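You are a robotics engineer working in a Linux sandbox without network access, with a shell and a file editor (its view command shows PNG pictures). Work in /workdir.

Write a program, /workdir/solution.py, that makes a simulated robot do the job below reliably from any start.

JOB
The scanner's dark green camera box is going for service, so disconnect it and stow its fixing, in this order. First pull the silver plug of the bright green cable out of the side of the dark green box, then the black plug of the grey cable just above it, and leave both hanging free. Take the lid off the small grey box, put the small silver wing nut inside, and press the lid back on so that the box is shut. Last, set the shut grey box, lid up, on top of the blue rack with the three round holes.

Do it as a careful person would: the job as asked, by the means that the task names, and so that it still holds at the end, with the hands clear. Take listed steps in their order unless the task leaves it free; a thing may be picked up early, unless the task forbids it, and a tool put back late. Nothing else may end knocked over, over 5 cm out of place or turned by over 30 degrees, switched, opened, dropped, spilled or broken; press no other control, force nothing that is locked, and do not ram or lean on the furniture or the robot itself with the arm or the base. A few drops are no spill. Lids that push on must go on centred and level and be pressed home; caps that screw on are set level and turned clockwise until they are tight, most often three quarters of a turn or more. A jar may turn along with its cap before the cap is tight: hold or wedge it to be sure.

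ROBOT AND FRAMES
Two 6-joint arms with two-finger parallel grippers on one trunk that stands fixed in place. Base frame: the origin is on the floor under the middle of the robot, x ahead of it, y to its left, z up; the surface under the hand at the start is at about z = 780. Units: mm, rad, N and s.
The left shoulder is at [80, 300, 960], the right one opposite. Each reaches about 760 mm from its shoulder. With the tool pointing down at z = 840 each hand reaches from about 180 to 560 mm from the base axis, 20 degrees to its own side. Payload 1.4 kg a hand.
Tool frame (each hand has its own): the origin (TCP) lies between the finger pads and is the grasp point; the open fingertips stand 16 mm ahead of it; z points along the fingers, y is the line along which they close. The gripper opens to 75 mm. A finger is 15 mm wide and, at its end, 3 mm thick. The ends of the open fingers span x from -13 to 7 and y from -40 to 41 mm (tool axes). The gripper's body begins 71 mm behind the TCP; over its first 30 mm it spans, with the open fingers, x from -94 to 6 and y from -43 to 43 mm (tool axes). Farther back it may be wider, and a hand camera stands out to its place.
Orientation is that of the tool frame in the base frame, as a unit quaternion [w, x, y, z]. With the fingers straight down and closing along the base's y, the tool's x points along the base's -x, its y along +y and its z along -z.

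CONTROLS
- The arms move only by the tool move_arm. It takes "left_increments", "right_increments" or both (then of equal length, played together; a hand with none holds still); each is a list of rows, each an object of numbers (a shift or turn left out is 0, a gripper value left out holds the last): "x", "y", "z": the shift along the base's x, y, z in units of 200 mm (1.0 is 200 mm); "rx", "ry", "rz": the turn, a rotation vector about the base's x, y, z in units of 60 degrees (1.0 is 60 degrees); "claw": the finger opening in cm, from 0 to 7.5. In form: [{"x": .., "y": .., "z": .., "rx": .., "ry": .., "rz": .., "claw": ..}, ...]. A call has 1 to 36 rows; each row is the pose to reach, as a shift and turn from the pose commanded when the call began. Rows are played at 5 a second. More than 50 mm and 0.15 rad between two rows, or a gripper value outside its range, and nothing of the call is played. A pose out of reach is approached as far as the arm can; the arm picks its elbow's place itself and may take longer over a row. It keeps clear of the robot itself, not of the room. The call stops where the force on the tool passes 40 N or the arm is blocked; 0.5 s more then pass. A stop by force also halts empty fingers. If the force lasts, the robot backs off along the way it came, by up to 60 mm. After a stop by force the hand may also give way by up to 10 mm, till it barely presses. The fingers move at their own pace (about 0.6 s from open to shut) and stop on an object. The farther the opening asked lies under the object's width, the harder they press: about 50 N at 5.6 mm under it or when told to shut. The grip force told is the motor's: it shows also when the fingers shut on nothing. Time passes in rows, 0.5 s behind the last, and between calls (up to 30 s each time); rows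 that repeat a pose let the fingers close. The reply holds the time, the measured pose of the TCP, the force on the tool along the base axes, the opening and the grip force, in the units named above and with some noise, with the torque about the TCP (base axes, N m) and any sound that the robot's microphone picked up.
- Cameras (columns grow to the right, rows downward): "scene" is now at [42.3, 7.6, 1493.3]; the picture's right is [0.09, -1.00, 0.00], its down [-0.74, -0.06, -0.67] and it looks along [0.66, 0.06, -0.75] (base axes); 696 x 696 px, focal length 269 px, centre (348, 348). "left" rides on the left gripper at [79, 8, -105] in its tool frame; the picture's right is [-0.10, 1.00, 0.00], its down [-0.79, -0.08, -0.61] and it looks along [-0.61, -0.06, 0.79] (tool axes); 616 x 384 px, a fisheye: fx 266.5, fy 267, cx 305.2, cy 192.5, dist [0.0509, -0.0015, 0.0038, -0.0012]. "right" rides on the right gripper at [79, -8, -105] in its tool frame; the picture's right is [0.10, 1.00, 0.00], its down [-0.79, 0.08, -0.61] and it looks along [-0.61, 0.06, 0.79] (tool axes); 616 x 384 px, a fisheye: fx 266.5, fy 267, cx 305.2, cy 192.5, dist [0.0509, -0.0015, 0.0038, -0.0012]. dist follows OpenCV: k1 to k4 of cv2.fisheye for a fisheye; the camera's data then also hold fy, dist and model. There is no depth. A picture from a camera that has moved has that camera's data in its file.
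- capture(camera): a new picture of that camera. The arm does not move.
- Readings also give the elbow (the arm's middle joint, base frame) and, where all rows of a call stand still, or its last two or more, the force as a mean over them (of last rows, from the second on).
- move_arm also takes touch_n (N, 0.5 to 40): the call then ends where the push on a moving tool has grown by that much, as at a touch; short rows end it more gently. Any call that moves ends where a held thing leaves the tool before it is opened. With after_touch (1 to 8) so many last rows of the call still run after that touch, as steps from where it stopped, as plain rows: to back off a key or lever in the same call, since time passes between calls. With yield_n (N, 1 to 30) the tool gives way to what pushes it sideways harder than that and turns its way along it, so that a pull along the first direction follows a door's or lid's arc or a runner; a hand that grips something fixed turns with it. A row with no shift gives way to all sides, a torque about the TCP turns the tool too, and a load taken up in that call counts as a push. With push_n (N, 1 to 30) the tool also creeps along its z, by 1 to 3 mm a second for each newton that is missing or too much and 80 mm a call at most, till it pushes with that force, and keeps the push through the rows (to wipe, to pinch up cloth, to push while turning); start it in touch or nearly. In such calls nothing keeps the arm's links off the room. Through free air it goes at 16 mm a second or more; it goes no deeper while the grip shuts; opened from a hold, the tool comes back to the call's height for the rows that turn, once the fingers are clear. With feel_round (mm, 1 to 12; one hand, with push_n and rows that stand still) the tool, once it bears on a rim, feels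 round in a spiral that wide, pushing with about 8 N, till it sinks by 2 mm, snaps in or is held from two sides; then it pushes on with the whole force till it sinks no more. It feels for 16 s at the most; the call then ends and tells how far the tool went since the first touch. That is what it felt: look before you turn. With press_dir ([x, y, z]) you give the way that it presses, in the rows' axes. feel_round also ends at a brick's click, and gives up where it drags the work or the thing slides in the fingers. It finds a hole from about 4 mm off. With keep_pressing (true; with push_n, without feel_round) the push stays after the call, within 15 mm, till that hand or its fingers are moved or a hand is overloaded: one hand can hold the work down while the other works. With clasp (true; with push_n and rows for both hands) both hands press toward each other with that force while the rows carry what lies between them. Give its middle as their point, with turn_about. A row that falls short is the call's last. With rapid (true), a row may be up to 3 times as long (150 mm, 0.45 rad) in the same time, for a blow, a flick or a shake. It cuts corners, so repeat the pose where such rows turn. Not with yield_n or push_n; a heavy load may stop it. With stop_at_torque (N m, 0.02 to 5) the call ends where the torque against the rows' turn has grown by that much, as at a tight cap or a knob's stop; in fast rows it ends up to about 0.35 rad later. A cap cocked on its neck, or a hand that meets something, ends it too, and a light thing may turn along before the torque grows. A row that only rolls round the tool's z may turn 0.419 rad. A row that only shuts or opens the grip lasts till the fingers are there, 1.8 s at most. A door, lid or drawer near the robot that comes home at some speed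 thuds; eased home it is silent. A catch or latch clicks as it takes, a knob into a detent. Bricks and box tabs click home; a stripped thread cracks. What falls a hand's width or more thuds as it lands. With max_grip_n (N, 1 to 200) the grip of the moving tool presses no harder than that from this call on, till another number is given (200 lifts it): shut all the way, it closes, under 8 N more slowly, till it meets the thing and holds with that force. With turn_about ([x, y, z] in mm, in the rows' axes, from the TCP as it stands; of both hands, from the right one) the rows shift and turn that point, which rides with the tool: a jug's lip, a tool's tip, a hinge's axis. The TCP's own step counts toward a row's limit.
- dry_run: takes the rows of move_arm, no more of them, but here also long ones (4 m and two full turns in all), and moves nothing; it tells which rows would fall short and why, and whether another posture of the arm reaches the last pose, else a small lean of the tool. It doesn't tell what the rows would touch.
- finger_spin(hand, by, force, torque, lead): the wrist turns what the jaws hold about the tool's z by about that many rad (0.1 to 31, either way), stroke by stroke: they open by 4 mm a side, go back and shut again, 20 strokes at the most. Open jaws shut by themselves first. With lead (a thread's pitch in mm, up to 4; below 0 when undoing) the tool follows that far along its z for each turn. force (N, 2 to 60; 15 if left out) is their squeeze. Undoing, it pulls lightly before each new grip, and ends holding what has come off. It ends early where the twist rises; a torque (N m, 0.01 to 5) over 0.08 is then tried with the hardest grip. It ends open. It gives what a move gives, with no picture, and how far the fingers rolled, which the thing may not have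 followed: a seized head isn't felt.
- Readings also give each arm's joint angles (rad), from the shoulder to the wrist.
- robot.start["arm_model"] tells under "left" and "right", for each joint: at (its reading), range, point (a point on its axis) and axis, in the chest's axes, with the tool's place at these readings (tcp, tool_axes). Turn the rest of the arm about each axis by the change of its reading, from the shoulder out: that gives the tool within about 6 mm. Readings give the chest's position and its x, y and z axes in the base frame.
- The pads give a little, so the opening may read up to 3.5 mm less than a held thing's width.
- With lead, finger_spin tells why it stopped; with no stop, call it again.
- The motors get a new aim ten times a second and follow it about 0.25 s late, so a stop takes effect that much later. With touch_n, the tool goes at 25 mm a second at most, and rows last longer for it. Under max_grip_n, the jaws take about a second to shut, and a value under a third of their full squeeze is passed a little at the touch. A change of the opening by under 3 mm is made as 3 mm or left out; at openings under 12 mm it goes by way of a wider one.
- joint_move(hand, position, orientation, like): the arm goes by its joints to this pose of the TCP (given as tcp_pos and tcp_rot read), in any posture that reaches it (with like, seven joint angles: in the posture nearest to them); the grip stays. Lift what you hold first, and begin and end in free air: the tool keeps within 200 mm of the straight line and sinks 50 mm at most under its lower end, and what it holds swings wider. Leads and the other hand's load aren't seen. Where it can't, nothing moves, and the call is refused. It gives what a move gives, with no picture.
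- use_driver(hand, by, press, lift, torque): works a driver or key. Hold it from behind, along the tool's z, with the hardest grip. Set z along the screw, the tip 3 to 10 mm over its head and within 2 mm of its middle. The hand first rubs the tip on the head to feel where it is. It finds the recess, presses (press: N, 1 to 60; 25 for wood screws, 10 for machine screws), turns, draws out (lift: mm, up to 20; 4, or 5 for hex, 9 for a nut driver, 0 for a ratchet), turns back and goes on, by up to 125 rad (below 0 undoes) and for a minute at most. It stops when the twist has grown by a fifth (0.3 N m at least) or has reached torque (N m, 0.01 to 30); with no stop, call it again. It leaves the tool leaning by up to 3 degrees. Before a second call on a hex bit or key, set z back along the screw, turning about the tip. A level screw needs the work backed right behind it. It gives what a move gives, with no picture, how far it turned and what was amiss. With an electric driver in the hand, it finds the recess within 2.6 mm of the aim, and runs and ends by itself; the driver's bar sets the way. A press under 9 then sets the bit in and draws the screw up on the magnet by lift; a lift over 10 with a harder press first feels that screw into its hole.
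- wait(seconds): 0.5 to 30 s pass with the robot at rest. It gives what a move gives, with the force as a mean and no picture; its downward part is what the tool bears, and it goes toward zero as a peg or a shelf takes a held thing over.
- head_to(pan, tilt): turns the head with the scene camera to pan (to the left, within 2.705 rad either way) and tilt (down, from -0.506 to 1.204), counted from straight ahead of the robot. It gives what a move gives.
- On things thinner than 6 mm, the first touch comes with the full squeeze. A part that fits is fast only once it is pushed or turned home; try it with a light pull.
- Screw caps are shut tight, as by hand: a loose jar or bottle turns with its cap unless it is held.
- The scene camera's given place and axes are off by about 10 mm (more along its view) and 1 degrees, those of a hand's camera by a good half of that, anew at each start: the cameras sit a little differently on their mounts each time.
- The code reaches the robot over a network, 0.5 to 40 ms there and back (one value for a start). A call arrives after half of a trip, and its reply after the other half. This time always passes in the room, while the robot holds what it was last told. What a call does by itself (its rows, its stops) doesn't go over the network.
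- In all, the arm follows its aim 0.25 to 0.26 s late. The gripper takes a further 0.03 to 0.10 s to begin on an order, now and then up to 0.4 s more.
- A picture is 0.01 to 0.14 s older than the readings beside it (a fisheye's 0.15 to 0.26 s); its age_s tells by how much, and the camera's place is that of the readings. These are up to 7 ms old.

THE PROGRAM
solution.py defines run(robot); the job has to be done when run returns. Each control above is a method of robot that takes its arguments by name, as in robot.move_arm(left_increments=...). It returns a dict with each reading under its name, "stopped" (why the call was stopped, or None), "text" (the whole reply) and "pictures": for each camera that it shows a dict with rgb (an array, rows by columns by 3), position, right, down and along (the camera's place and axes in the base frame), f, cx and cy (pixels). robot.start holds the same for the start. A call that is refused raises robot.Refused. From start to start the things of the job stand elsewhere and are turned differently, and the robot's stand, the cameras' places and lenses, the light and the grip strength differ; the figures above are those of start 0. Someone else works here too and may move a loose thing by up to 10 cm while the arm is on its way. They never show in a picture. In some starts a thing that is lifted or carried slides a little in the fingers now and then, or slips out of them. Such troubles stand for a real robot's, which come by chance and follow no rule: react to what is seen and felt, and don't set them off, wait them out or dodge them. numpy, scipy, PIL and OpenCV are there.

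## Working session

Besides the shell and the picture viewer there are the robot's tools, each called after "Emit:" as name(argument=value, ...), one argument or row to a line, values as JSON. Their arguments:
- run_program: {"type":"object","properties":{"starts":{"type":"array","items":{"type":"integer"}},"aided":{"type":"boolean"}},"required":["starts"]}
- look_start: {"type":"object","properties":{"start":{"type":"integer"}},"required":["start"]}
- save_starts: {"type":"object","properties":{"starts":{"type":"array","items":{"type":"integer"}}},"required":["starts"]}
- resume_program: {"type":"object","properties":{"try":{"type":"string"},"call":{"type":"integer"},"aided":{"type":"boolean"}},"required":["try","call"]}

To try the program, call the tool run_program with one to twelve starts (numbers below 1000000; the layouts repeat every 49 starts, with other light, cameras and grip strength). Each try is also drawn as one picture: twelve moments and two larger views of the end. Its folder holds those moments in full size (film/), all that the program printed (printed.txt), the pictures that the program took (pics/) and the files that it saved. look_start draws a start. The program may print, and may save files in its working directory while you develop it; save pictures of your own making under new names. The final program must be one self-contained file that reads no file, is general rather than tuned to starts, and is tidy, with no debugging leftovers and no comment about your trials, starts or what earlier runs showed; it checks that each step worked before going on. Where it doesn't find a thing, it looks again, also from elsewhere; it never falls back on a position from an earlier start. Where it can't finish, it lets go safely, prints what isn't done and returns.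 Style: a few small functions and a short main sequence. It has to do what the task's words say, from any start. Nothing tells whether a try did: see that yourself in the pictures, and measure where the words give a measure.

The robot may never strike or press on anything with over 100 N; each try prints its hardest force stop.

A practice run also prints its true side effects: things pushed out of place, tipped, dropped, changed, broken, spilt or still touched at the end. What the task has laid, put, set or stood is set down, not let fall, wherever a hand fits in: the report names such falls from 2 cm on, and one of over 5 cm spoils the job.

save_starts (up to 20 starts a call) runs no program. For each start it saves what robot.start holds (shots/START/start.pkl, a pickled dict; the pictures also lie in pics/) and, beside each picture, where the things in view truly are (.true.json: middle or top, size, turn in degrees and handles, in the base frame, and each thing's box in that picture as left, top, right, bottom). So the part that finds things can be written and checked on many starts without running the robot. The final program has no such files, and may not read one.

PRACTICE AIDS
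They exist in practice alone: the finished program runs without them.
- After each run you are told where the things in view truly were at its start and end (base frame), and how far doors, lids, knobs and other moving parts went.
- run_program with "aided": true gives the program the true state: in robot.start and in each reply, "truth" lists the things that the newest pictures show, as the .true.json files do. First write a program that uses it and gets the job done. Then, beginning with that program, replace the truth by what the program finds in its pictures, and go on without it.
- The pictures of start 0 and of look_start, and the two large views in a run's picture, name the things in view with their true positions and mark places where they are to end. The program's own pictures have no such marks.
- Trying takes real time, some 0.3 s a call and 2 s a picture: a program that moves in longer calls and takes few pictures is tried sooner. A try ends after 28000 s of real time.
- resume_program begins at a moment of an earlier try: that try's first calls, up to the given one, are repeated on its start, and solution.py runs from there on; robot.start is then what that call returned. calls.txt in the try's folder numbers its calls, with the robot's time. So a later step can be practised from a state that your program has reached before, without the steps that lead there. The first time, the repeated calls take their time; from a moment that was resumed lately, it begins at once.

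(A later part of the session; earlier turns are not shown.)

View /workdir/pics/m1.png

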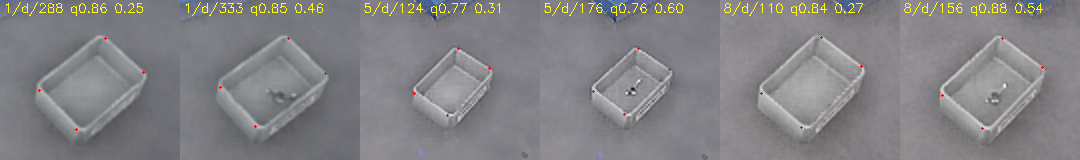

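```bash
cd /workdir; ls; ls src dev; wc -l src/*; cat src/a_base.py src/b_arm.py
```

```text
dev
pics
runs
shots
solution.py
src
start0
dev:
__pycache__
b.sh
c1.pkl
c1.py
c2.py
c3.py
d.py
dbg.py
e1.py
e10.py
e11.py
e12.py
e13.py
e14.py
e15.py
e16.py
e17.py
e18.py
e19.py
e2.py
e20.py
e21.py
e22.py
e23.py
e24.py
e25.py
e26.py
e3.py
e4.py
e5.py
e6.py
e7.py
e8.py
e9.py
ed.py
fing.py
fingers.npy
g1.py
g2.py
g3.py
g4.py
h15.py
id.py
kin.py
l.sh
lib0.py
mont.py
n1.py
pv.py
r1.py
s1.py
s2.py
s3.py
s4.py
s5.py
src_v1
src_v2
t1.py
tab.py
vis.py
x.py
x26.sh

src:
a_base.py
b_arm.py
c_vision.py
d_shapes.py
e_hand.py
f_table.py
g_scene.py
h_moves.py
i_plugs.py
j_box.py
k_run.py
   82 src/a_base.py
  142 src/b_arm.py
  176 src/c_vision.py
   67 src/d_shapes.py
   62 src/e_hand.py
  100 src/f_table.py
   80 src/g_scene.py
   73 src/h_moves.py
   40 src/i_plugs.py
  193 src/j_box.py
   38 src/k_run.py
 1053 total
"""Unplugs the scanner's camera box, shuts the wing nut in the grey box and sets that on the rack.

Lengths are in mm, forces in N and angles in degrees (joint angles in rad). Poses are 4 x 4
matrices in the base frame.
"""
import itertools

import cv2
import numpy as np
from numpy.linalg import inv, norm
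from scipy.ndimage import map_coordinates
from scipy.optimize import least_squares
from scipy.spatial import cKDTree
from scipy.spatial.transform import Rotation

UP = np.array([0.0, 0.0, 1.0])
TABLE = 780.0


class Failed(Exception):
    """A step did not have its effect."""


# ---------------------------------------------------------------- geometry

def turn(x=0.0, y=0.0, z=0.0):
    return cv2.Rodrigues(np.radians([x, y, z]).astype(float))[0]


def frame(position=(0, 0, 0), rotation=np.eye(3)):
    pose = np.eye(4)
    pose[:3, 3], pose[:3, :3] = position, rotation
    return pose


def place(pose, points):
    return np.asarray(points, float) @ pose[:3, :3].T + pose[:3, 3]


def shifted(pose, shift):
    return frame(shift) @ pose


def raised(pose, height):
    return shifted(pose, UP * height)


def unit(vectors):
    return vectors / (norm(vectors, axis=-1, keepdims=True) + 1e-12)


def bearing(vector):
    return np.degrees(np.arctan2(vector[1], vector[0]))


def upright(pose, level):
    return frame([*pose[:2, 3], level], turn(z=bearing(pose[:3, 0])))


def change(start, end):
    """Shift and rotation vector from one pose to another."""
    twist = np.degrees(cv2.Rodrigues(end[:3, :3] @ start[:3, :3].T)[0][:, 0])
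    return end[:3, 3] - start[:3, 3], twist


def pointing(yaw, lean, roll=0.0):
    """Tool orientation: lean 0 points down, lean 90 points level along yaw."""
    return turn(z=yaw) @ turn(y=180 - lean) @ turn(z=roll)


def block(x, y, z, radius=0):
    """Corner points of a block given by its three ranges; its upright edges may be rounded."""
    arc = np.radians(np.arange(0, 91, 22.5))
    return np.array([[x[i] + (1 - 2 * i) * radius * (1 - np.cos(a)), y[j] + (1 - 2 * j) * radius * (1 - np.sin(a)), level]
                     for i, j, a, level in itertools.product((0, 1), (0, 1), arc, z)])


def lattice(*ranges, step=12):
    """Points that fill a block."""
    return np.array(list(itertools.product(*(np.linspace(a, b, int(np.ceil((b - a) / step)) + 1) for a, b in ranges))))


# ---------------------------------------------------------------- arms

class Arm:
    JOINTS = [0, 1, 3, 4, 5, 6]
    FRICTION = np.array([0.003, 0.010, 0.007, 0.006, 0.005, 0.003])   # rad a joint trails its aim
    STIFFNESS = np.array([80, 80, 80, 10, 10, 10]) * 1000.0           # N mm per rad

    def __init__(self, robot, side):
        self.robot, self.side = robot, side
        model, chest = robot.start["arm_model"][side], np.array(robot.start["chest position"])
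        self.rest, self.limits, points, axes = (
            np.array(model[key])[self.JOINTS] for key in ("at", "range", "point", "axis"))
        self.points, self.axes = points + chest, unit(axes)
        self.home = frame(model["tcp"] + chest, Rotation.from_matrix(np.transpose(model["tool_axes"])).as_matrix())
        self.wrist = place(inv(self.home), self.points[3])
        self.heading, self.sag = np.zeros(6), np.zeros(6)
        self.offset, self.bias = np.zeros(3), np.zeros(6)   # how far the tool and the joints truly lie from their readings
        self.read(robot.start)
        self.aim = self.told

    def read(self, reply):
        angles = np.array(reply[self.side + "_joint angles"])[self.JOINTS]
        self.told, self.angles = self.forward(angles)[0], angles + self.bias
        self.pose = shifted(self.forward(self.angles)[0], self.offset)
        self.width, self.reply = reply[self.side + "_grip_width"], reply

    def correct(self, truly):
        """Takes in where the tool truly is; an error in its orientation is put down to the wrist's joints."""
        for _ in range(3):
            shift, twist = change(self.pose, truly)
            wrist = np.linalg.solve(self.forward(self.angles)[1][3:, 3:], np.radians(twist))
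            self.offset, self.bias = self.offset + shift, self.bias + np.r_[0, 0, 0, wrist]
            self.read(self.reply)

    def forward(self, angles):
        """Tool pose and Jacobian at the given joint angles."""
        link, points, axes = np.eye(4), [], []
        for point, axis, angle in zip(self.points, self.axes, np.degrees(angles - self.rest)):
            points.append(place(link, point))
            axes.append(link[:3, :3] @ axis)
            rotation = turn(*axis * angle)
            link = link @ frame(point - rotation @ point, rotation)
        pose = link @ self.home
        return pose, np.hstack([np.cross(axes, pose[:3, 3] - points), axes]).T

    def solve(self, goal, slack=1.0):
        """Joint angles for a tool pose, or None if it is out of reach by more than the slack."""
        angles, scale = self.rest.copy(), np.repeat([1 / 300, 1], 3)
        angles[0] = np.radians(self.yaw_to(goal[:3, 3])) * self.axes[0, 2]
        for _ in range(25):
            pose, jacobian = self.forward(angles)
            shift, twist = change(pose, goal)
            error, jacobian = np.r_[shift - self.offset, np.radians(twist)] * scale, jacobian * scale[:, None]
            if norm(error) < 3e-4:
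                return angles
            step = np.linalg.solve(jacobian.T @ jacobian + 1e-3 * np.eye(6), jacobian.T @ error)
            angles = np.clip(angles + step * min(1, 0.5 / abs(step).max()), *(self.limits + [0.02, -0.02]).T)
        return angles if 300 * norm(error) < slack else None

    def strain(self, pose):
        """A cost that grows as the arm is stretched or cramped and as the wrist is bent aside."""
        stretch = norm(place(pose, self.wrist) - [*self.points[0, :2], self.points[1, 2]])
        aside = turn(z=self.yaw_to(pose[:3, 3]))[:, 1] @ pose[:3, [0, 2]]
        return 100 / max(min(535 - stretch, stretch - 170), 2) + 5 * aside @ aside

    def within_reach(self, pose):
        """The pose, moved toward or away from the shoulder as far as the arm's reach demands."""
        outward = turn(z=self.yaw_to(pose[:3, 3]))[:, 0]
        for distance in sorted(range(-300, 150, 15), key=abs):
            if self.solve(shifted(pose, outward * distance)) is not None:
                return shifted(pose, outward * distance)
        raise Failed(f"a pose is out of the {self.side} arm's reach")

    def yaw_to(self, point):
        return bearing(point[:2] - self.points[0, :2])

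    def swung(self, yaw):
        """The motion of turning the whole arm about its shoulder."""
        return frame(self.points[0], turn(z=yaw)) @ frame(-self.points[0])

    def between(self, start, end, part):
        """The pose at a part of the way from one to another, on an arc round the shoulder."""
        swing = self.yaw_to(end[:3, 3]) - self.yaw_to(start[:3, 3])
        shift, twist = change(start, self.swung(-swing) @ end)
        return self.swung(swing * part) @ frame(start[:3, 3] + shift * part, turn(*twist * part) @ start[:3, :3])

    def aim_for(self, goal, force=(0, 0, 0), at=None):
        """The command that brings the tool to a pose against friction and exerts a force there or at a point."""
        angles = self.solve(goal, 12)
        if angles is None:
            raise Failed(f"a pose is out of the {self.side} arm's reach")
        torque = np.zeros(3) if at is None else np.cross(at - goal[:3, 3], force)
        angles = angles + self.forward(angles)[1].T @ np.r_[force, torque] / self.STIFFNESS
        self.heading = np.where(abs(angles - self.angles) > 0.0015, np.sign(angles - self.angles), self.heading)
        return self.forward(angles - self.bias + self.heading * self.FRICTION + self.sag)[0]

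    def move(self, goal, step=40, force=(0, 0, 0)):
        play({self: self.aim_for(goal, force)}, step)

    def reach(self, goal, step=40, within=3.0):
        """Goes to a pose in free air and corrects until the readings agree with it."""
        for _ in range(5):
            self.move(goal, step)
            self.sag = np.clip(self.sag + 0.5 * (self.solve(goal, 12) - self.angles), -0.04, 0.04)
            shift, twist = change(self.pose, goal)
            if max(norm(shift), norm(twist)) < within:
                return

    def lower(self, goal, beyond=5):
        """Comes straight down to a pose, aiming a little beyond it so as to touch."""
        self.reach(raised(goal, 10), 8, 1.5)
        self.move(raised(goal, -beyond), 4)

    def fold(self, yaw):
        """Draws the hand in above the table and turns the arm to a yaw."""
        for angle in (self.yaw_to(self.pose[:3, 3]), yaw):
            self.move(self.swung(angle) @ frame([*self.points[0, :2] + [290, 0], 1000], pointing(0, 30)))

    def grip(self, opening):
        play({self: self.aim}, claw=opening / 10)
        return self.width


def play(aims, step=40, **claw):
    """Moves one or both arms to new aims, by about a step in each row."""
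    paces = [change(arm.between(arm.aim, aim, part), arm.between(arm.aim, aim, part + 0.1))
             for arm, aim in aims.items() for part in (0, 0.9)]
    count = int(10 * max(max(norm(shift) / step, norm(twist) / min(7, step / 2)) for shift, twist in paces)) + 1
    ways = {arm: [arm.between(arm.aim, aim, row / count) for row in range(1, count + 1)] for arm, aim in aims.items()}
    for first in range(0, count, 36):
        rows = {}
        for arm, way in ways.items():
            steps = [np.concatenate(change(arm.aim, pose)) / np.repeat([200, 60], 3) for pose in way[first:first + 36]]
            rows[arm.side + "_increments"] = [dict(zip(("x", "y", "z", "rx", "ry", "rz"), row.tolist()), **claw) for row in steps]
        reply = arm.robot.move_arm(**rows)
        for arm, way in ways.items():
            arm.read(reply)
            arm.aim = arm.told if reply["stopped"] else way[:first + 36][-1]
        if reply["stopped"]:
            raise Failed(f"a move was stopped: {reply['stopped']}")
```

```bash
cd /workdir; cat src/c_vision.py src/d_shapes.py src/e_hand.py
```

```text
# ---------------------------------------------------------------- pictures

class View:
    """A picture with its camera."""

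    def __init__(self, picture, pose=None):
        axes = np.column_stack([picture[key] for key in ("right", "down", "along")])
        self.pose = frame(picture["position"], Rotation.from_matrix(axes).as_matrix()) if pose is None else pose
        self.focal = np.array([picture["f"], picture.get("fy", picture["f"])])
        self.centre = np.array([picture["cx"], picture["cy"]])
        self.angles = np.linspace(0, 1.5, 1500)
        self.radii = (self.angles * np.polyval([*picture["dist"][::-1], 1], self.angles ** 2)
                      if "dist" in picture else np.tan(self.angles))
        self.rgb = np.asarray(picture["rgb"], np.float32)
        smooth = cv2.GaussianBlur(self.rgb, (0, 0), 0.8) + 5
        grey = smooth.mean(2)
        cast = np.median((smooth / grey[..., None])[grey > np.median(grey)], 0)
        red, green, blue = (smooth / cast).transpose(2, 0, 1)
        self.channels = {"tone": grey / (np.median(grey) + 15), "green": 3 * (green - red) / (green + red)}
        self.colours = {"green": (green > 1.15 * red) & (blue < 1.25 * green),
                        "blue": (green > 1.3 * red) & (blue > 1.3 * green) & (blue - green < 3.5 * (green - red)),
                        "red": red > 1.5 * green}

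    def without(self, *bodies):
        """Blanks the pixels that some convex bodies cover, so that they carry no edges."""
        for channel in self.channels.values():
            channel[filled(channel.shape, map(self.project, bodies), 2)] = np.nan
        return self

    def project(self, points):
        local = place(inv(self.pose), points)
        aside = np.hypot(local[..., 0], local[..., 1]) + 1e-9
        radius = np.interp(np.arctan2(aside, local[..., 2]), self.angles, self.radii)
        return local[..., :2] * (radius / aside)[..., None] * self.focal + self.centre

    def rays(self, pixels):
        flat = (np.asarray(pixels, float) - self.centre) / self.focal
        angle = np.interp(norm(flat, axis=-1, keepdims=True), self.radii, self.angles)
        return np.concatenate([unit(flat) * np.sin(angle), np.cos(angle)], -1) @ self.pose[:3, :3].T

    def hit(self, pixels, level):
        """Where the rays of the pixels meet a level plane."""
        rays, eye = self.rays(pixels), self.pose[:3, 3]
        return eye + rays * (level - eye[2]) / rays[..., 2:]

    def drawn(self, edges):
        """Pixels and inward normals of edge pieces."""
        ends = self.project(edges)
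        along = unit(ends[..., 1, :] - ends[..., 0, :])
        return ends[..., 0, :], along[..., ::-1] * [1, -1]

    def contrast(self, channel, pixels, across):
        return sample(self.channels[channel], pixels + across) - sample(self.channels[channel], pixels - across)


def sample(image, pixels):
    return map_coordinates(image, [pixels[..., 1], pixels[..., 0]], order=1, cval=np.nan)


def filled(size, pixel_sets, margin=0):
    """Mask of the convex hulls of some sets of pixels."""
    mask = np.zeros(size, np.uint8)
    for pixels in pixel_sets:
        cv2.fillConvexPoly(mask, cv2.convexHull(np.round(pixels).astype(np.int32)), 1)
    return cv2.dilate(mask, np.ones((2 * margin + 1,) * 2)) > 0


def blobs(mask, least):
    """Pixels of each patch of the mask with at least so many, largest first."""
    _, labels, stats, _ = cv2.connectedComponentsWithStats(np.uint8(mask))
    return [np.argwhere(labels == label)[:, ::-1] for label in 1 + np.argsort(-stats[1:, 4]) if stats[label, 4] >= least]


def pieces(corners, spacing):
    """Short edge pieces spread evenly along a chain of corners."""
    length = np.r_[0, np.cumsum(norm(np.diff(corners, axis=0), axis=1))]
    marks = np.arange(spacing / 2, length[-1] - 0.1, spacing)[:, None] + [0, 0.1]
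    return np.stack([np.interp(marks, length, column) for column in np.transpose(corners)], -1)


class Shape:
    """Convex parts, front ones first, each brighter (1), darker (-1) or either (0) than what is around it."""

    def __init__(self, channel, spacing, *parts):
        self.channel, self.spacing, self.parts = channel, spacing, parts

    def edges(self, eye):
        side = unit(np.cross(eye, [0.3, 0.9, 0.1]))
        axes = np.column_stack([side, np.cross(side, unit(eye)), -unit(eye)])

        def flat(points):
            local = (points - eye) @ axes
            return np.float32(local[:, :2] / local[:, 2:] * norm(eye))

        edges, signs, fronts = [], [], []
        for points, sign in self.parts:
            rim = points[cv2.convexHull(flat(points), clockwise=True, returnPoints=False)[:, 0]]
            part = pieces(np.vstack([rim, rim[:1]]), self.spacing)
            for piece, spot in zip(part, flat(part[:, 0]).tolist()):
                if all(cv2.pointPolygonTest(front, spot, True) < -1 for front in fronts):
                    edges.append(piece)
                    signs.append(sign)
            fronts.append(flat(rim))
        return np.array(edges), np.array(signs)


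class Outline:
    """Open chains of corners with the dark side on their left."""
    channel = "tone"

    def __init__(self, chains):
        self.pieces = np.concatenate([pieces(chain, 2) for chain in chains])

    def edges(self, eye):
        return self.pieces, np.ones(len(self.pieces))


def nudged(pose, offset):
    return pose @ frame(offset[:3], turn(*offset[3:]))


def signed(contrast, signs):
    return np.nan_to_num(np.where(signs, contrast * signs, abs(contrast)))


def search(view, shape, guess, spread, random):
    """Offset from the guess at which the shape's outline has most contrast, by narrowing random search."""
    offsets, leader = random.normal(size=(1200, 6)) * spread, np.zeros(6)
    for width in (6, 5, 4, 3, 3, 2, 2, 1.5, 1.5):
        edges, signs = shape.edges(place(inv(nudged(guess, leader)), view.pose[:3, 3]))
        rotations = Rotation.from_rotvec(offsets[:, 3:], degrees=True).as_matrix()
        moved = edges[::2] @ rotations.transpose(0, 2, 1)[:, None] + offsets[:, None, None, :3]
        pixels, inward = view.drawn(place(guess, moved))
        contrast = signed(view.contrast(shape.channel, pixels, inward * width), signs[::2])
        score = np.tanh(contrast / 0.15).mean(1) - 0.002 * ((offsets / spread) ** 2).sum(1)
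        elite = offsets[np.argsort(-score)[:30]]
        leader = elite[0]
        offsets = np.vstack([elite, np.repeat(elite[:15], 20, 0) + random.multivariate_normal(
            np.zeros(6), np.cov(elite.T) / 3, 300)])
    return leader


def refine(view, shape, guess, spread, offset):
    """Draws a shape's outline onto the edges next to it."""
    for span in (4, 3, 2):
        edges, signs = shape.edges(place(inv(nudged(guess, offset)), view.pose[:3, 3]))
        pixels, inward = view.drawn(place(nudged(guess, offset), edges))
        steps = np.arange(-span, span + 0.1, 0.25)[:, None]
        raw = view.contrast(shape.channel, pixels + steps[..., None] * inward, inward)
        contrast = signed(raw, signs)
        peaks = contrast[1:-1] * (contrast[1:-1] >= np.maximum(contrast[2:], contrast[:-2]))
        nearest = np.argmax(peaks * np.exp(-0.5 * (steps[1:-1] / span) ** 2), 0)
        weight = np.clip(peaks[nearest, np.arange(len(edges))] / 0.04 - 0.5, 0, 1)
        targets = pixels + steps[1:-1][nearest] * inward

        def misses(offset):
            return ((view.project(place(nudged(guess, offset), edges[:, 0])) - targets) * inward).sum(1)

        offset = least_squares(lambda x: np.r_[weight * np.arctan(misses(x) * 3 / span), x / spread],
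                               offset, x_scale=spread, max_nfev=15).x
    matched = (abs(misses(offset)) < 1) & (weight > 0)
    return nudged(guess, offset), matched.sum() / max(np.isfinite(raw).all(0).sum(), len(edges) / 2)


def fit(view, shape, guess, spread):
    """Pose of a shape near a guess, and the share of its visible outline that lies on edges."""
    spread, random, fits = np.array(spread, float), np.random.default_rng(0), []
    while len(fits) < 4 and not any(quality > 0.8 for _, quality in fits):
        fits.append(refine(view, shape, guess, spread, search(view, shape, guess, spread, random)))
    return best(fits)


def best(fits):
    return max(fits, key=lambda found: found[1], default=(None, 0.0))


# ---------------------------------------------------------------- what the things look like

class Thing:
    """A thing's name, the level of its frame as it stands on the table, the room it takes up, and its outline from near and far."""

    def __init__(self, name, level, bulk, shape=None, distant=None):
        self.name, self.level, self.bulk, self.shape, self.distant = name, level, np.vstack(bulk), shape, distant or shape


def slab(x, y, z, radius=0):
    """A part of the scanner's head, which is tipped back on its stand."""
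    return block(x, z, y, radius)[:, [0, 2, 1]] @ HEAD_TIP.T


def disc(x, radius):
    return block((x - radius, x + radius), (-radius, radius), (0, 0), radius)


def rim(margin):
    return block((-55 - margin, 55 + margin), (-37.5 - margin, 37.5 + margin), (0, 0), 8 + margin)


# The scanner's frame sits in the silver plug, with x into the socket and z up.
HEAD_TIP = turn(y=1) @ turn(x=-11)
SCANNER = Shape("green", 6,
                (slab((58, 138), (-36.5, -36.5), (-67, 103), 7), -1),
                (np.vstack([slab((39, 233), (-31.5, 34), (-91, 126), 13), slab((44, 228), (-36.5, 34), (-86, 121), 8),
                            slab((263, 263), (-31.5, 34), (-51, 86))]), 1))
SCANNER_BULK = np.vstack([lattice((20, 265), (-37, 170), (-91, 130), step=20) @ HEAD_TIP.T,
                          lattice((30, 245), (20, 190), (-200, -91), step=20), lattice((85, 190), (60, 170), (-446, -200), step=20)])
# Where each plug is gripped, and the way from there to where its short cable lets it hang.
PLUGS = {"silver": (HEAD_TIP @ [-2, 0, 0], [-16, 20, -35]), "black": (HEAD_TIP @ [4, 0, 43], [-22, 20, -12])}

# The frames of the box and of its lid sit in the middle of the rim, with x along the handle.
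RIM = TABLE + 45
PLATE = block((-57, 57), (-39.5, 39.5), (2.5, 2.5))
HANDLE = block((-4, 4), (5.3, 19.7), (-24.2, 24.2), 1.5)[:, [2, 0, 1]]
WALLS = block((-55, 55), (-37.5, 37.5), (-44.5, 0), 8)
LID = Thing("lid", TABLE, [HANDLE[::5], lattice((-57, 57), (-40, 40), (0, 0))],
            Shape("tone", 3, (HANDLE, 0), (PLATE, 1)), Shape("tone", 3, (PLATE, 1)))
SHUT_BOX = Thing("box", RIM, [LID.bulk, lattice((-55, 55), (-38, 38), (-45, -12))],
                 *(Shape("tone", 3, *lid.parts, (WALLS, 0)) for lid in (LID.shape, LID.distant)))
OPEN_BOX = Thing("open box", RIM, [point for point in lattice((-55, 55), (-38, 38), (-45, 0), step=6) if abs(point[:2] / [55, 38]).max() == 1],
                 *(Shape("tone", 3, (rim(inner), -1), (rim(outer), 1), (WALLS, 0)) for inner, outer in ((-2.5, 0), (-4, 1))))
NUT = Thing("wing nut", TABLE, [lattice((-19, 19), (-6, 6), (0, 19))])

# The rack's frame sits in the middle of its top plate; the webs between the holes can bear the box.
RACK = Thing("rack", TABLE + 43, [lattice((-190, 190), (-66, 66), (-43, 0)), *(lattice((x, x + 8), (-45, 45), (0, 57)) for x in (-190, 182))],
             Shape("green", 6, *((disc(x, 54), -1) for x in (-122, 0, 122)), (block((-190, 190), (-66, 66), (-2, 0)), 1)))
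WEBS = (-61, 61)

# Outlines of the left hand's open fingers as its camera sees them, in the tool frame.
FINGERS = (np.array([[7.1, -61.7, -61.1], [7.8, -61, -55.2], [7.6, -55.9, -42.6], [7.6, -44.3, -15], [7.3, -39.2, 12.3],
                     [7.7, -36.6, 11.9], [2.6, -37.1, 13.3], [-4, -36.9, 12.6], [-18.8, -37.2, -4], [-40.5, -38.7, -28.6]]),
           np.array([[-46.3, 39.3, -32.5], [-18.4, 37.3, -1.2], [-4.8, 37.2, 13.4], [4.7, 37.4, 15], [7.7, 37.9, 11.9],
                     [7.5, 39.3, 11.9], [6.9, 45, -14.9], [6.6, 60.1, -52.8], [6.8, 60.1, -68.3]]))


# The gripper's body, the wrist and the camera.
PALM = np.vstack([lattice((-94, 6), (-60, 60), (-100, -71), step=30), lattice((-90, 0), (-40, 40), (-275, -125), step=40),
                  lattice((64, 94), (-23, 23), (-120, -90), step=25)])


def gripper(opening=75):
    """The room that a hand takes up."""
    outlines = [pieces(finger - [0, np.sign(finger[0, 1]) * (75 - opening) / 2, 0], 8)[:, 0] for finger in FINGERS]
    return np.vstack([PALM, *outlines])
# ---------------------------------------------------------------- hands

class Hand(Arm):
    """An arm with its load and its camera, whose place on the gripper is found from the open fingers in its picture."""

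    def __init__(self, robot, side):
        super().__init__(robot, side)
        self.sign = 1 if side == "left" else -1
        self.fingers = [finger[::self.sign] * [1, self.sign, 1] for finger in FINGERS]
        self.load, self.held = None, np.eye(4)
        picture = robot.start["pictures"][side]
        self.mount = inv(self.pose) @ View(picture).pose
        self.camera, self.certainty = self.mount, 0.0
        self.calibrate(picture)

    def calibrate(self, picture):
        fingers, certainty = fit(View(picture, self.mount), Outline(self.fingers), np.eye(4), (5, 5, 5, 0.5, 0.5, 0.5))
        if certainty > self.certainty:
            self.camera, self.certainty = inv(fingers) @ self.mount, certainty

    def look(self):
        """A new view, in which the fingers are blanked."""
        self.read(self.robot.wait(seconds=0.5))
        picture = self.robot.capture(camera=self.side)["pictures"][self.side]
        if self.width > 74.5 and self.certainty < 0.9:
            self.calibrate(picture)
        fingers = [finger - [0, np.sign(finger[0, 1]) * (75 - self.width) / 2, 0] for finger in self.fingers]
        return View(picture, self.pose @ self.camera).without(*(place(self.pose, finger) for finger in fingers))

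    def sight(self, thing, pose, spread):
        """Looks at a thing that should have the given pose, and learns from it where the hand truly is."""
        seen, quality = fit(self.look(), thing.shape, pose, (spread,) * 3 + (spread / 3,) * 3)
        truly = pose @ inv(seen) @ self.pose
        shift, twist = change(self.told, truly)
        if quality < 0.55 or norm(shift) > 55 or norm(twist) > 14:
            raise Failed(f"the {thing.name} is not where it was seen")
        self.correct(truly)

    def close_on(self, thing, held, widths):
        if not widths[0] < self.grip(0) < widths[1]:
            raise Failed(f"the fingers missed the {thing.name}")
        self.load, self.held = thing, held

    def check_load(self):
        """Makes sure that the load is still there, and sees how it lies in the fingers now."""
        if self.width < 1:
            raise Failed(f"the {self.load.name} slipped from the fingers")
        if self.load.shape:
            view = self.look()
            seen, quality = fit(view, self.load.shape, self.pose @ self.held, (2.5,) * 6)
            if quality > 0.6:
                self.held = inv(self.pose) @ seen
            return view.without(place(self.pose @ self.held, PLATE))

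    def release(self, opening=75):
        """Eases off, opens the fingers and draws them out."""
        self.move(self.pose)
        self.grip(opening)
        self.load = None
        self.move(self.within_reach(raised(self.pose @ frame([0, 0, -20]), 50)), 15)
```

```bash
cd /workdir; cat src/f_table.py src/g_scene.py src/h_moves.py src/i_plugs.py
```

```text
# ---------------------------------------------------------------- finding things

class Surface:
    """The table in a view: where it is bare, its outline, and each pixel's tone against the table's."""

    def __init__(self, view, seeds):
        tone = np.log(np.nan_to_num(view.channels["tone"], nan=1e-3)).astype(np.float32)
        even = cv2.morphologyEx(tone, cv2.MORPH_GRADIENT, np.ones((3, 3))) < 0.1
        even &= ~view.colours["blue"] & ~view.colours["red"] & np.isfinite(view.channels["tone"])
        labels = cv2.connectedComponents(cv2.erode(np.uint8(even), np.ones((3, 3))), connectivity=4)[1]
        votes = np.bincount(map_coordinates(labels, view.project(seeds).T[::-1], order=0), minlength=2)
        self.view, self.middle, self.bare = view, seeds.mean(0), labels == 1 + np.argmax(votes[1:])
        self.whole = filled(self.bare.shape, [np.argwhere(self.bare)[:, ::-1]])
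        self.tone = tone - cv2.blur(tone * self.bare, (91, 91)) / (cv2.blur(np.float32(self.bare), (91, 91)) + 1e-6)

    def beside(self, poses):
        """Mask of the table without the things that have been found."""
        return self.whole & ~filled(self.whole.shape, [self.view.project(place(poses[thing], thing.bulk)) for thing in poses], 3)

    def guesses(self, thing, free):
        colours = self.view.colours
        mask = colours["blue"] if thing is RACK else free & (self.tone > 0.22) & ~colours["red"]
        for patch in blobs(cv2.morphologyEx(np.uint8(mask), cv2.MORPH_CLOSE, np.ones((3, 3))), 100):
            guess, size = footprint(self.view.hit(patch, thing.level))
            if 0.5 < size / np.ptp(thing.bulk[:, 0]) < 2.5 and norm(guess[:3, 3] - self.middle) < (750 if thing is RACK else 550):
                yield from (guess @ frame(rotation=turn(z=angle)) for angle in ((0,) if thing is RACK else (0, 90)))

    def locate(self, things, known):
        """Poses of all the things standing on the table, or None; each is first sought where it is known to have been."""
        found = {}
        for thing in things:
            fits, free, spread = [], self.beside(found), np.ptp(thing.bulk[:, 0]) / 10
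            for guess in itertools.chain([upright(known[thing], thing.level)] if thing in known else [], self.guesses(thing, free)):
                pose, quality = fit(self.view, thing.distant, guess, (spread, spread, 1, 0.5, 0.5, 10))
                if all(norm(change(pose, other)[0][:2]) > 70 for other in found.values()):
                    fits.append((pose, quality))
                if best(fits)[1] > 0.8:
                    break
            pose, quality = best(fits)
            if quality < 0.55:
                return None
            found[thing] = upright(pose, thing.level)
        return found

    def others(self, found):
        """What else is on the table: poses of the specks that may be the nut, and points over the larger patches."""
        specks, clutter = [], [np.empty((0, 3))]
        rest = cv2.morphologyEx(np.uint8(self.beside(found) & ~self.bare), cv2.MORPH_OPEN, np.ones((5, 5)))
        for patch in sorted(blobs(rest, 20), key=lambda patch: -np.ptp(sample(self.tone, patch))):
            tones, (pose, size) = sample(self.tone, patch), footprint(self.view.hit(patch, TABLE + 8))
            if np.ptp(tones) > 0.4 and size > 80:
                clutter += [self.view.hit(patch[::7], TABLE) + UP * height for height in (0, 25, 50, 70)]
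            elif np.ptp(tones) > 0.35 and tones.min() < -0.12 and size > 20:
                specks.append(upright(pose, TABLE))
        return specks, np.vstack(clutter)

    def spots(self):
        """Places on the bare table, well away from its edges."""
        points = lattice((150, 750), (-700, 700), (TABLE, TABLE), step=25)
        around = points + [[80 * turn(z=angle)[:, 0]] for angle in range(0, 360, 45)]
        inside = sample(np.float32(self.whole), self.view.project(around)) > 0.5
        return points[inside.all(0) & (sample(np.float32(self.bare), self.view.project(points)) > 0.5)]


def footprint(points):
    """Pose and length of the least rectangle round level points."""
    middle, sides, angle = cv2.minAreaRect(np.float32(points[:, :2]))
    return frame([*middle, points[0, 2]], turn(z=angle + 90 * (sides[1] > sides[0]))), max(sides)


def find_scanner(view):
    for patch in blobs(view.colours["green"], 1500):
        ray = view.rays(patch.mean(0))
        distance = np.sqrt(27000 / len(patch)) * view.focal[0] / (ray @ view.pose[:3, 2]) ** 1.5
        middles = [frame(view.pose[:3, 3] + ray * distance, turn(z=bearing(ray) - angle)) for angle in (20, 45, 70)]
        pose, quality = best(fit(view, SCANNER, middle @ frame([-125, 5, -35]), (20, 20, 15, 0.5, 0.5, 8)) for middle in middles)
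        if quality > 0.55:
            return pose
    return None


def find_nut(view, near, span):
    """Pose of the nut near a point, by its dark bore and the wings on either side (along x), and how plain the bore is."""
    light = np.log(cv2.GaussianBlur(view.rgb, (0, 0), 1) + 10) + 0 * view.channels["tone"][..., None]

    def at(points, colour):
        return sample(light[..., colour], view.project(points))

    def wings(yaw):
        return np.nan_to_num(abs([-0.5, 1, -0.5] @ at(bore + strips @ turn(z=yaw).T, 1))).mean()

    points = lattice((-span, span), (-span, span), (9, 9), step=1) + near
    ring = [turn(z=angle)[:, 0] for angle in range(0, 360, 45)]
    scores = np.sort(np.nan_to_num([at(points + 5 * out, 2) - at(points + 1.5 * out, 2) for out in ring]), 0)[:3].mean(0)
    scores *= unit(view.pose[:3, 3] - points)[:, 2] > 0.4
    bore = points[np.argmax(scores)]
    strips = np.array([[[side * (8 + step), y, 2.3 + 0.9 * step] for step in range(9) for side in (1, -1)] for y in (-2.4, 0, 2.4)])
    return frame(bore - 9 * UP, turn(z=max(range(0, 180, 4), key=wings))), scores.max()


# ---------------------------------------------------------------- the scene

class Scene:
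    """The robot and what it knows of the things round it, in the frame of its head camera."""

    def __init__(self, robot):
        self.robot, self.hands = robot, [Hand(robot, side) for side in ("left", "right")]
        self.scanner, self.poses, self.specks = None, {}, []
        self.clutter = self.spots = np.empty((0, 3))
        self.loose = set()   # the plugs, the lid and the nut, once they have been taken from their places

    def nearest(self, pose):
        return min(self.hands, key=lambda hand: norm(hand.points[0] - pose[:3, 3]))

    def other(self, hand):
        return self.hands[hand is self.hands[0]]

    def ahead(self):
        """The direction that runs across the table, away from the robot."""
        return bearing(self.scanner[:3, 0]) + 30

    def look(self, pan, tilt=0.85):
        self.robot.head_to(pan=float(np.radians(pan)), tilt=tilt)
        self.robot.wait(seconds=0.5)
        return View(self.robot.capture(camera="scene")["pictures"]["scene"])

    def park(self, *hands):
        for hand in hands or self.hands:
            hand.fold(self.ahead() + 85 * hand.sign)
            hand.grip(75)

    def surfaces(self):
        """The table as the head sees it past the parked arms, then as each hand sees it."""
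        seeds = place(frame(self.scanner[:3, 3] * [1, 1, 0], turn(z=self.ahead())), lattice((-280, -100), (-350, 0), (TABLE, TABLE)))
        self.park()
        for pan in (0, -15):
            yield Surface(self.look(self.ahead() + pan), seeds)
        for hand in self.hands:
            hand.fold(hand.yaw_to(seeds.mean(0)) + 15 * hand.sign)
            view = hand.look()
            self.park(hand)
            yield Surface(view, seeds)

    def take_in(self, surface):
        """Notes where everything is, if the rack, the box and its lid are all to be seen."""
        found = (LID in self.loose and surface.locate((RACK, LID, OPEN_BOX), self.poses)) or surface.locate((RACK, SHUT_BOX), self.poses)
        if found:
            self.poses, self.spots, (self.specks, self.clutter) = found, surface.spots(), surface.others(found)
        return bool(found)

    def survey(self):
        if not any(self.take_in(surface) for surface in self.surfaces()):
            raise Failed("the box, its lid or the rack is not to be seen")

    def room(self, *ignored):
        things = [place(pose, thing.bulk) for thing, pose in self.poses.items() if thing not in ignored]
        specks = [place(speck, NUT.bulk * [1, 3, 1]) for speck in self.specks if NUT not in ignored]
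        return Room(np.vstack([place(self.scanner, SCANNER_BULK), self.clutter, *things, *specks]))


class Room(cKDTree):
    """Points of all that is in the way."""

    def crowding(self, pose, bulk):
        """A cost that grows as something comes close."""
        return 400 / (1 + self.query(place(pose, bulk), distance_upper_bound=80)[0].min(initial=80))

    def cheapest(self, plans, opening=75):
        """Picks among plans, each with a cost of its own, the (hand, pose) pairs it needs, and what to return for it."""
        bulk, lowest, choice = gripper(opening), np.inf, None
        for cost, stances, result in sorted(plans, key=lambda plan: plan[0]):
            for hand, pose in stances:
                cost += hand.strain(pose) + self.crowding(pose, bulk) if cost < lowest else 0
            if cost < lowest and all(hand.solve(raised(pose, up)) is not None for hand, pose in stances for up in (20, 0)):
                lowest, choice = cost, result
        if choice is None:
            raise Failed("it is out of reach")
        return choice


# ---------------------------------------------------------------- handling

def handle(yaw, lean):
    """The tool's pose on the lid's handle: at its ends for yaw 90 or 270, across it for 0 or 180."""
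    return frame([0, 0, 13], pointing(yaw, lean)) @ frame([0, 0, -11])


def travel(scene, hand, goal):
    """Takes a hand and its load to a pose, no higher than it must to pass over the things on the way."""
    if abs(hand.yaw_to(hand.pose[:3, 3]) - scene.ahead() - 85 * hand.sign) < 5:
        hand.fold(hand.yaw_to(goal[:3, 3]))
    room, goal = scene.room(hand.load), hand.within_reach(goal)
    bulk = np.vstack([gripper(hand.width), place(hand.held, hand.load.bulk)]) if hand.load else gripper(hand.width)

    def ends(rise):
        level = max(hand.pose[2, 3], goal[2, 3]) + rise
        return [hand.within_reach(raised(pose, level - pose[2, 3] if hand.load else rise)) for pose in (hand.pose, goal)]

    def cost(rise):
        start, end = ends(rise)
        return rise / 3 + max(room.crowding(hand.between(start, end, part), bulk) for part in np.linspace(0, 1, 20))

    for pose in ends(min(range(0, 130, 15), key=cost)):
        hand.move(pose, 20 if hand.load else 40)
    hand.reach(goal, 20)


def take(scene, hand, thing, yaw, lean):
    """Grips the lid's handle."""
    pose = scene.poses[thing]
    travel(scene, hand, raised(pose @ handle(yaw, min(lean, 30)), 60))
    hand.sight(thing, pose, 12)
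    hand.reach(hand.within_reach(raised(pose @ handle(yaw, min(lean, 40)), 30)), 20)
    hand.sight(thing, pose, 4)
    hand.reach(raised(pose @ handle(yaw, lean), 20), 20)
    hand.reach(pose @ handle(yaw, lean), 8)
    hand.close_on(thing, inv(hand.pose) @ pose, (44, 54) if yaw % 180 else (3, 14))


def lift(scene, hand, likely_shut):
    """Lifts the lid by its handle, and sees whether the box comes along or is left standing open."""
    box = scene.poses.get(SHUT_BOX, scene.poses.get(OPEN_BOX))
    hand.reach(hand.within_reach(raised(box @ inv(hand.held), 35)), 12)
    seen, quality = fit(hand.check_load(), OPEN_BOX.shape, box, (10, 10, 4, 2, 2, 5))
    if quality > (0.75 if likely_shut else 0.55) and norm(change(seen, upright(seen, RIM))) < 9:
        box = upright(seen, RIM)
        hand.correct(box @ inv(seen) @ hand.pose)
        hand.load, scene.poses = LID, {RACK: scene.poses[RACK], OPEN_BOX: box, LID: box}
        scene.loose.add(LID)
    else:
        hand.load, scene.poses = SHUT_BOX, {RACK: scene.poses[RACK], SHUT_BOX: box}
        scene.loose.discard(LID)
    return hand.load is SHUT_BOX


def set_down(scene, hand, pose):
    """Carries the load to a pose and lowers it until it bears."""
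    travel(scene, hand, raised(pose @ inv(hand.held), 25))
    hand.check_load()
    hand.lower(pose @ inv(hand.held))
    scene.poses[hand.load] = pose


def let_go(scene):
    """After a mishap: empty hands draw back, and what is still held is put back where it was."""
    for hand in sorted(scene.hands, key=lambda hand: bool(hand.load)):
        if hand.load and hand.grip(0) > 1:
            set_down(scene, hand, scene.poses[hand.load])
        if hand.pose[2, 3] < 980 or hand.pose[2, 3] > 1100:
            hand.release(min(hand.width + 25, 75))
        scene.park(hand)


# ---------------------------------------------------------------- the plugs

def see_scanner(scene):
    views = itertools.chain([View(scene.robot.start["pictures"]["scene"])], (scene.look(pan, 0.6) for pan in (0, 45, -45)))
    scene.scanner = next((pose for pose in map(find_scanner, views) if pose is not None), None)
    if scene.scanner is None:
        raise Failed("the camera box is not to be seen")


def unplug(scene, name):
    """Pulls a plug straight out of its socket and lets it go where its cable hangs slack."""
    (spot, slack), scanner = PLUGS[name], scene.scanner
    hand = scene.nearest(scanner)
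    grasps = [frame(spot, turn(x=tip) @ pointing(48, 90, -90)) for tip in (-11, 0, 12)]
    grasp = next((grasp for grasp in grasps if hand.solve(scanner @ grasp @ frame([0, 0, 25])) is not None), grasps[-1])
    if hand.pose[2, 3] < 1100:
        hand.fold(hand.yaw_to(place(scanner, [-10, -125, 0])))
    for standoff, spread in (([-10, -125, 0], 12), ([-32, -36, 7], 5)):
        hand.reach(scanner @ shifted(grasp, standoff))
        scanner, quality = fit(hand.look(), SCANNER, scanner, (spread,) * 3 + (spread / 4,) * 3)
        if quality < 0.45:
            raise Failed("the hand does not see the camera box")
    hand.grip(38)
    hand.reach(scanner @ grasp, 10)
    gripped, start, out = hand.grip(0) > 10, hand.pose, -scanner[:3, 0]
    freed = not gripped and name in scene.loose
    if gripped:
        scene.loose.add(name)
        for pull in range(0, 28, 3):
            hand.move(shifted(start, out * 18), 4, out * pull)
            if change(start, hand.pose)[0] @ out > 12:
                hand.move(shifted(start, scanner[:3, :3] @ slack), 10)
                freed = hand.width > 10 and norm(np.cross(change(start, hand.pose)[0], out)) > 12
                break
    hand.grip(38)
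    hand.move(hand.pose @ frame([0, 0, -60]), 15)
    if not freed:
        raise Failed("the plug did not come out")
```

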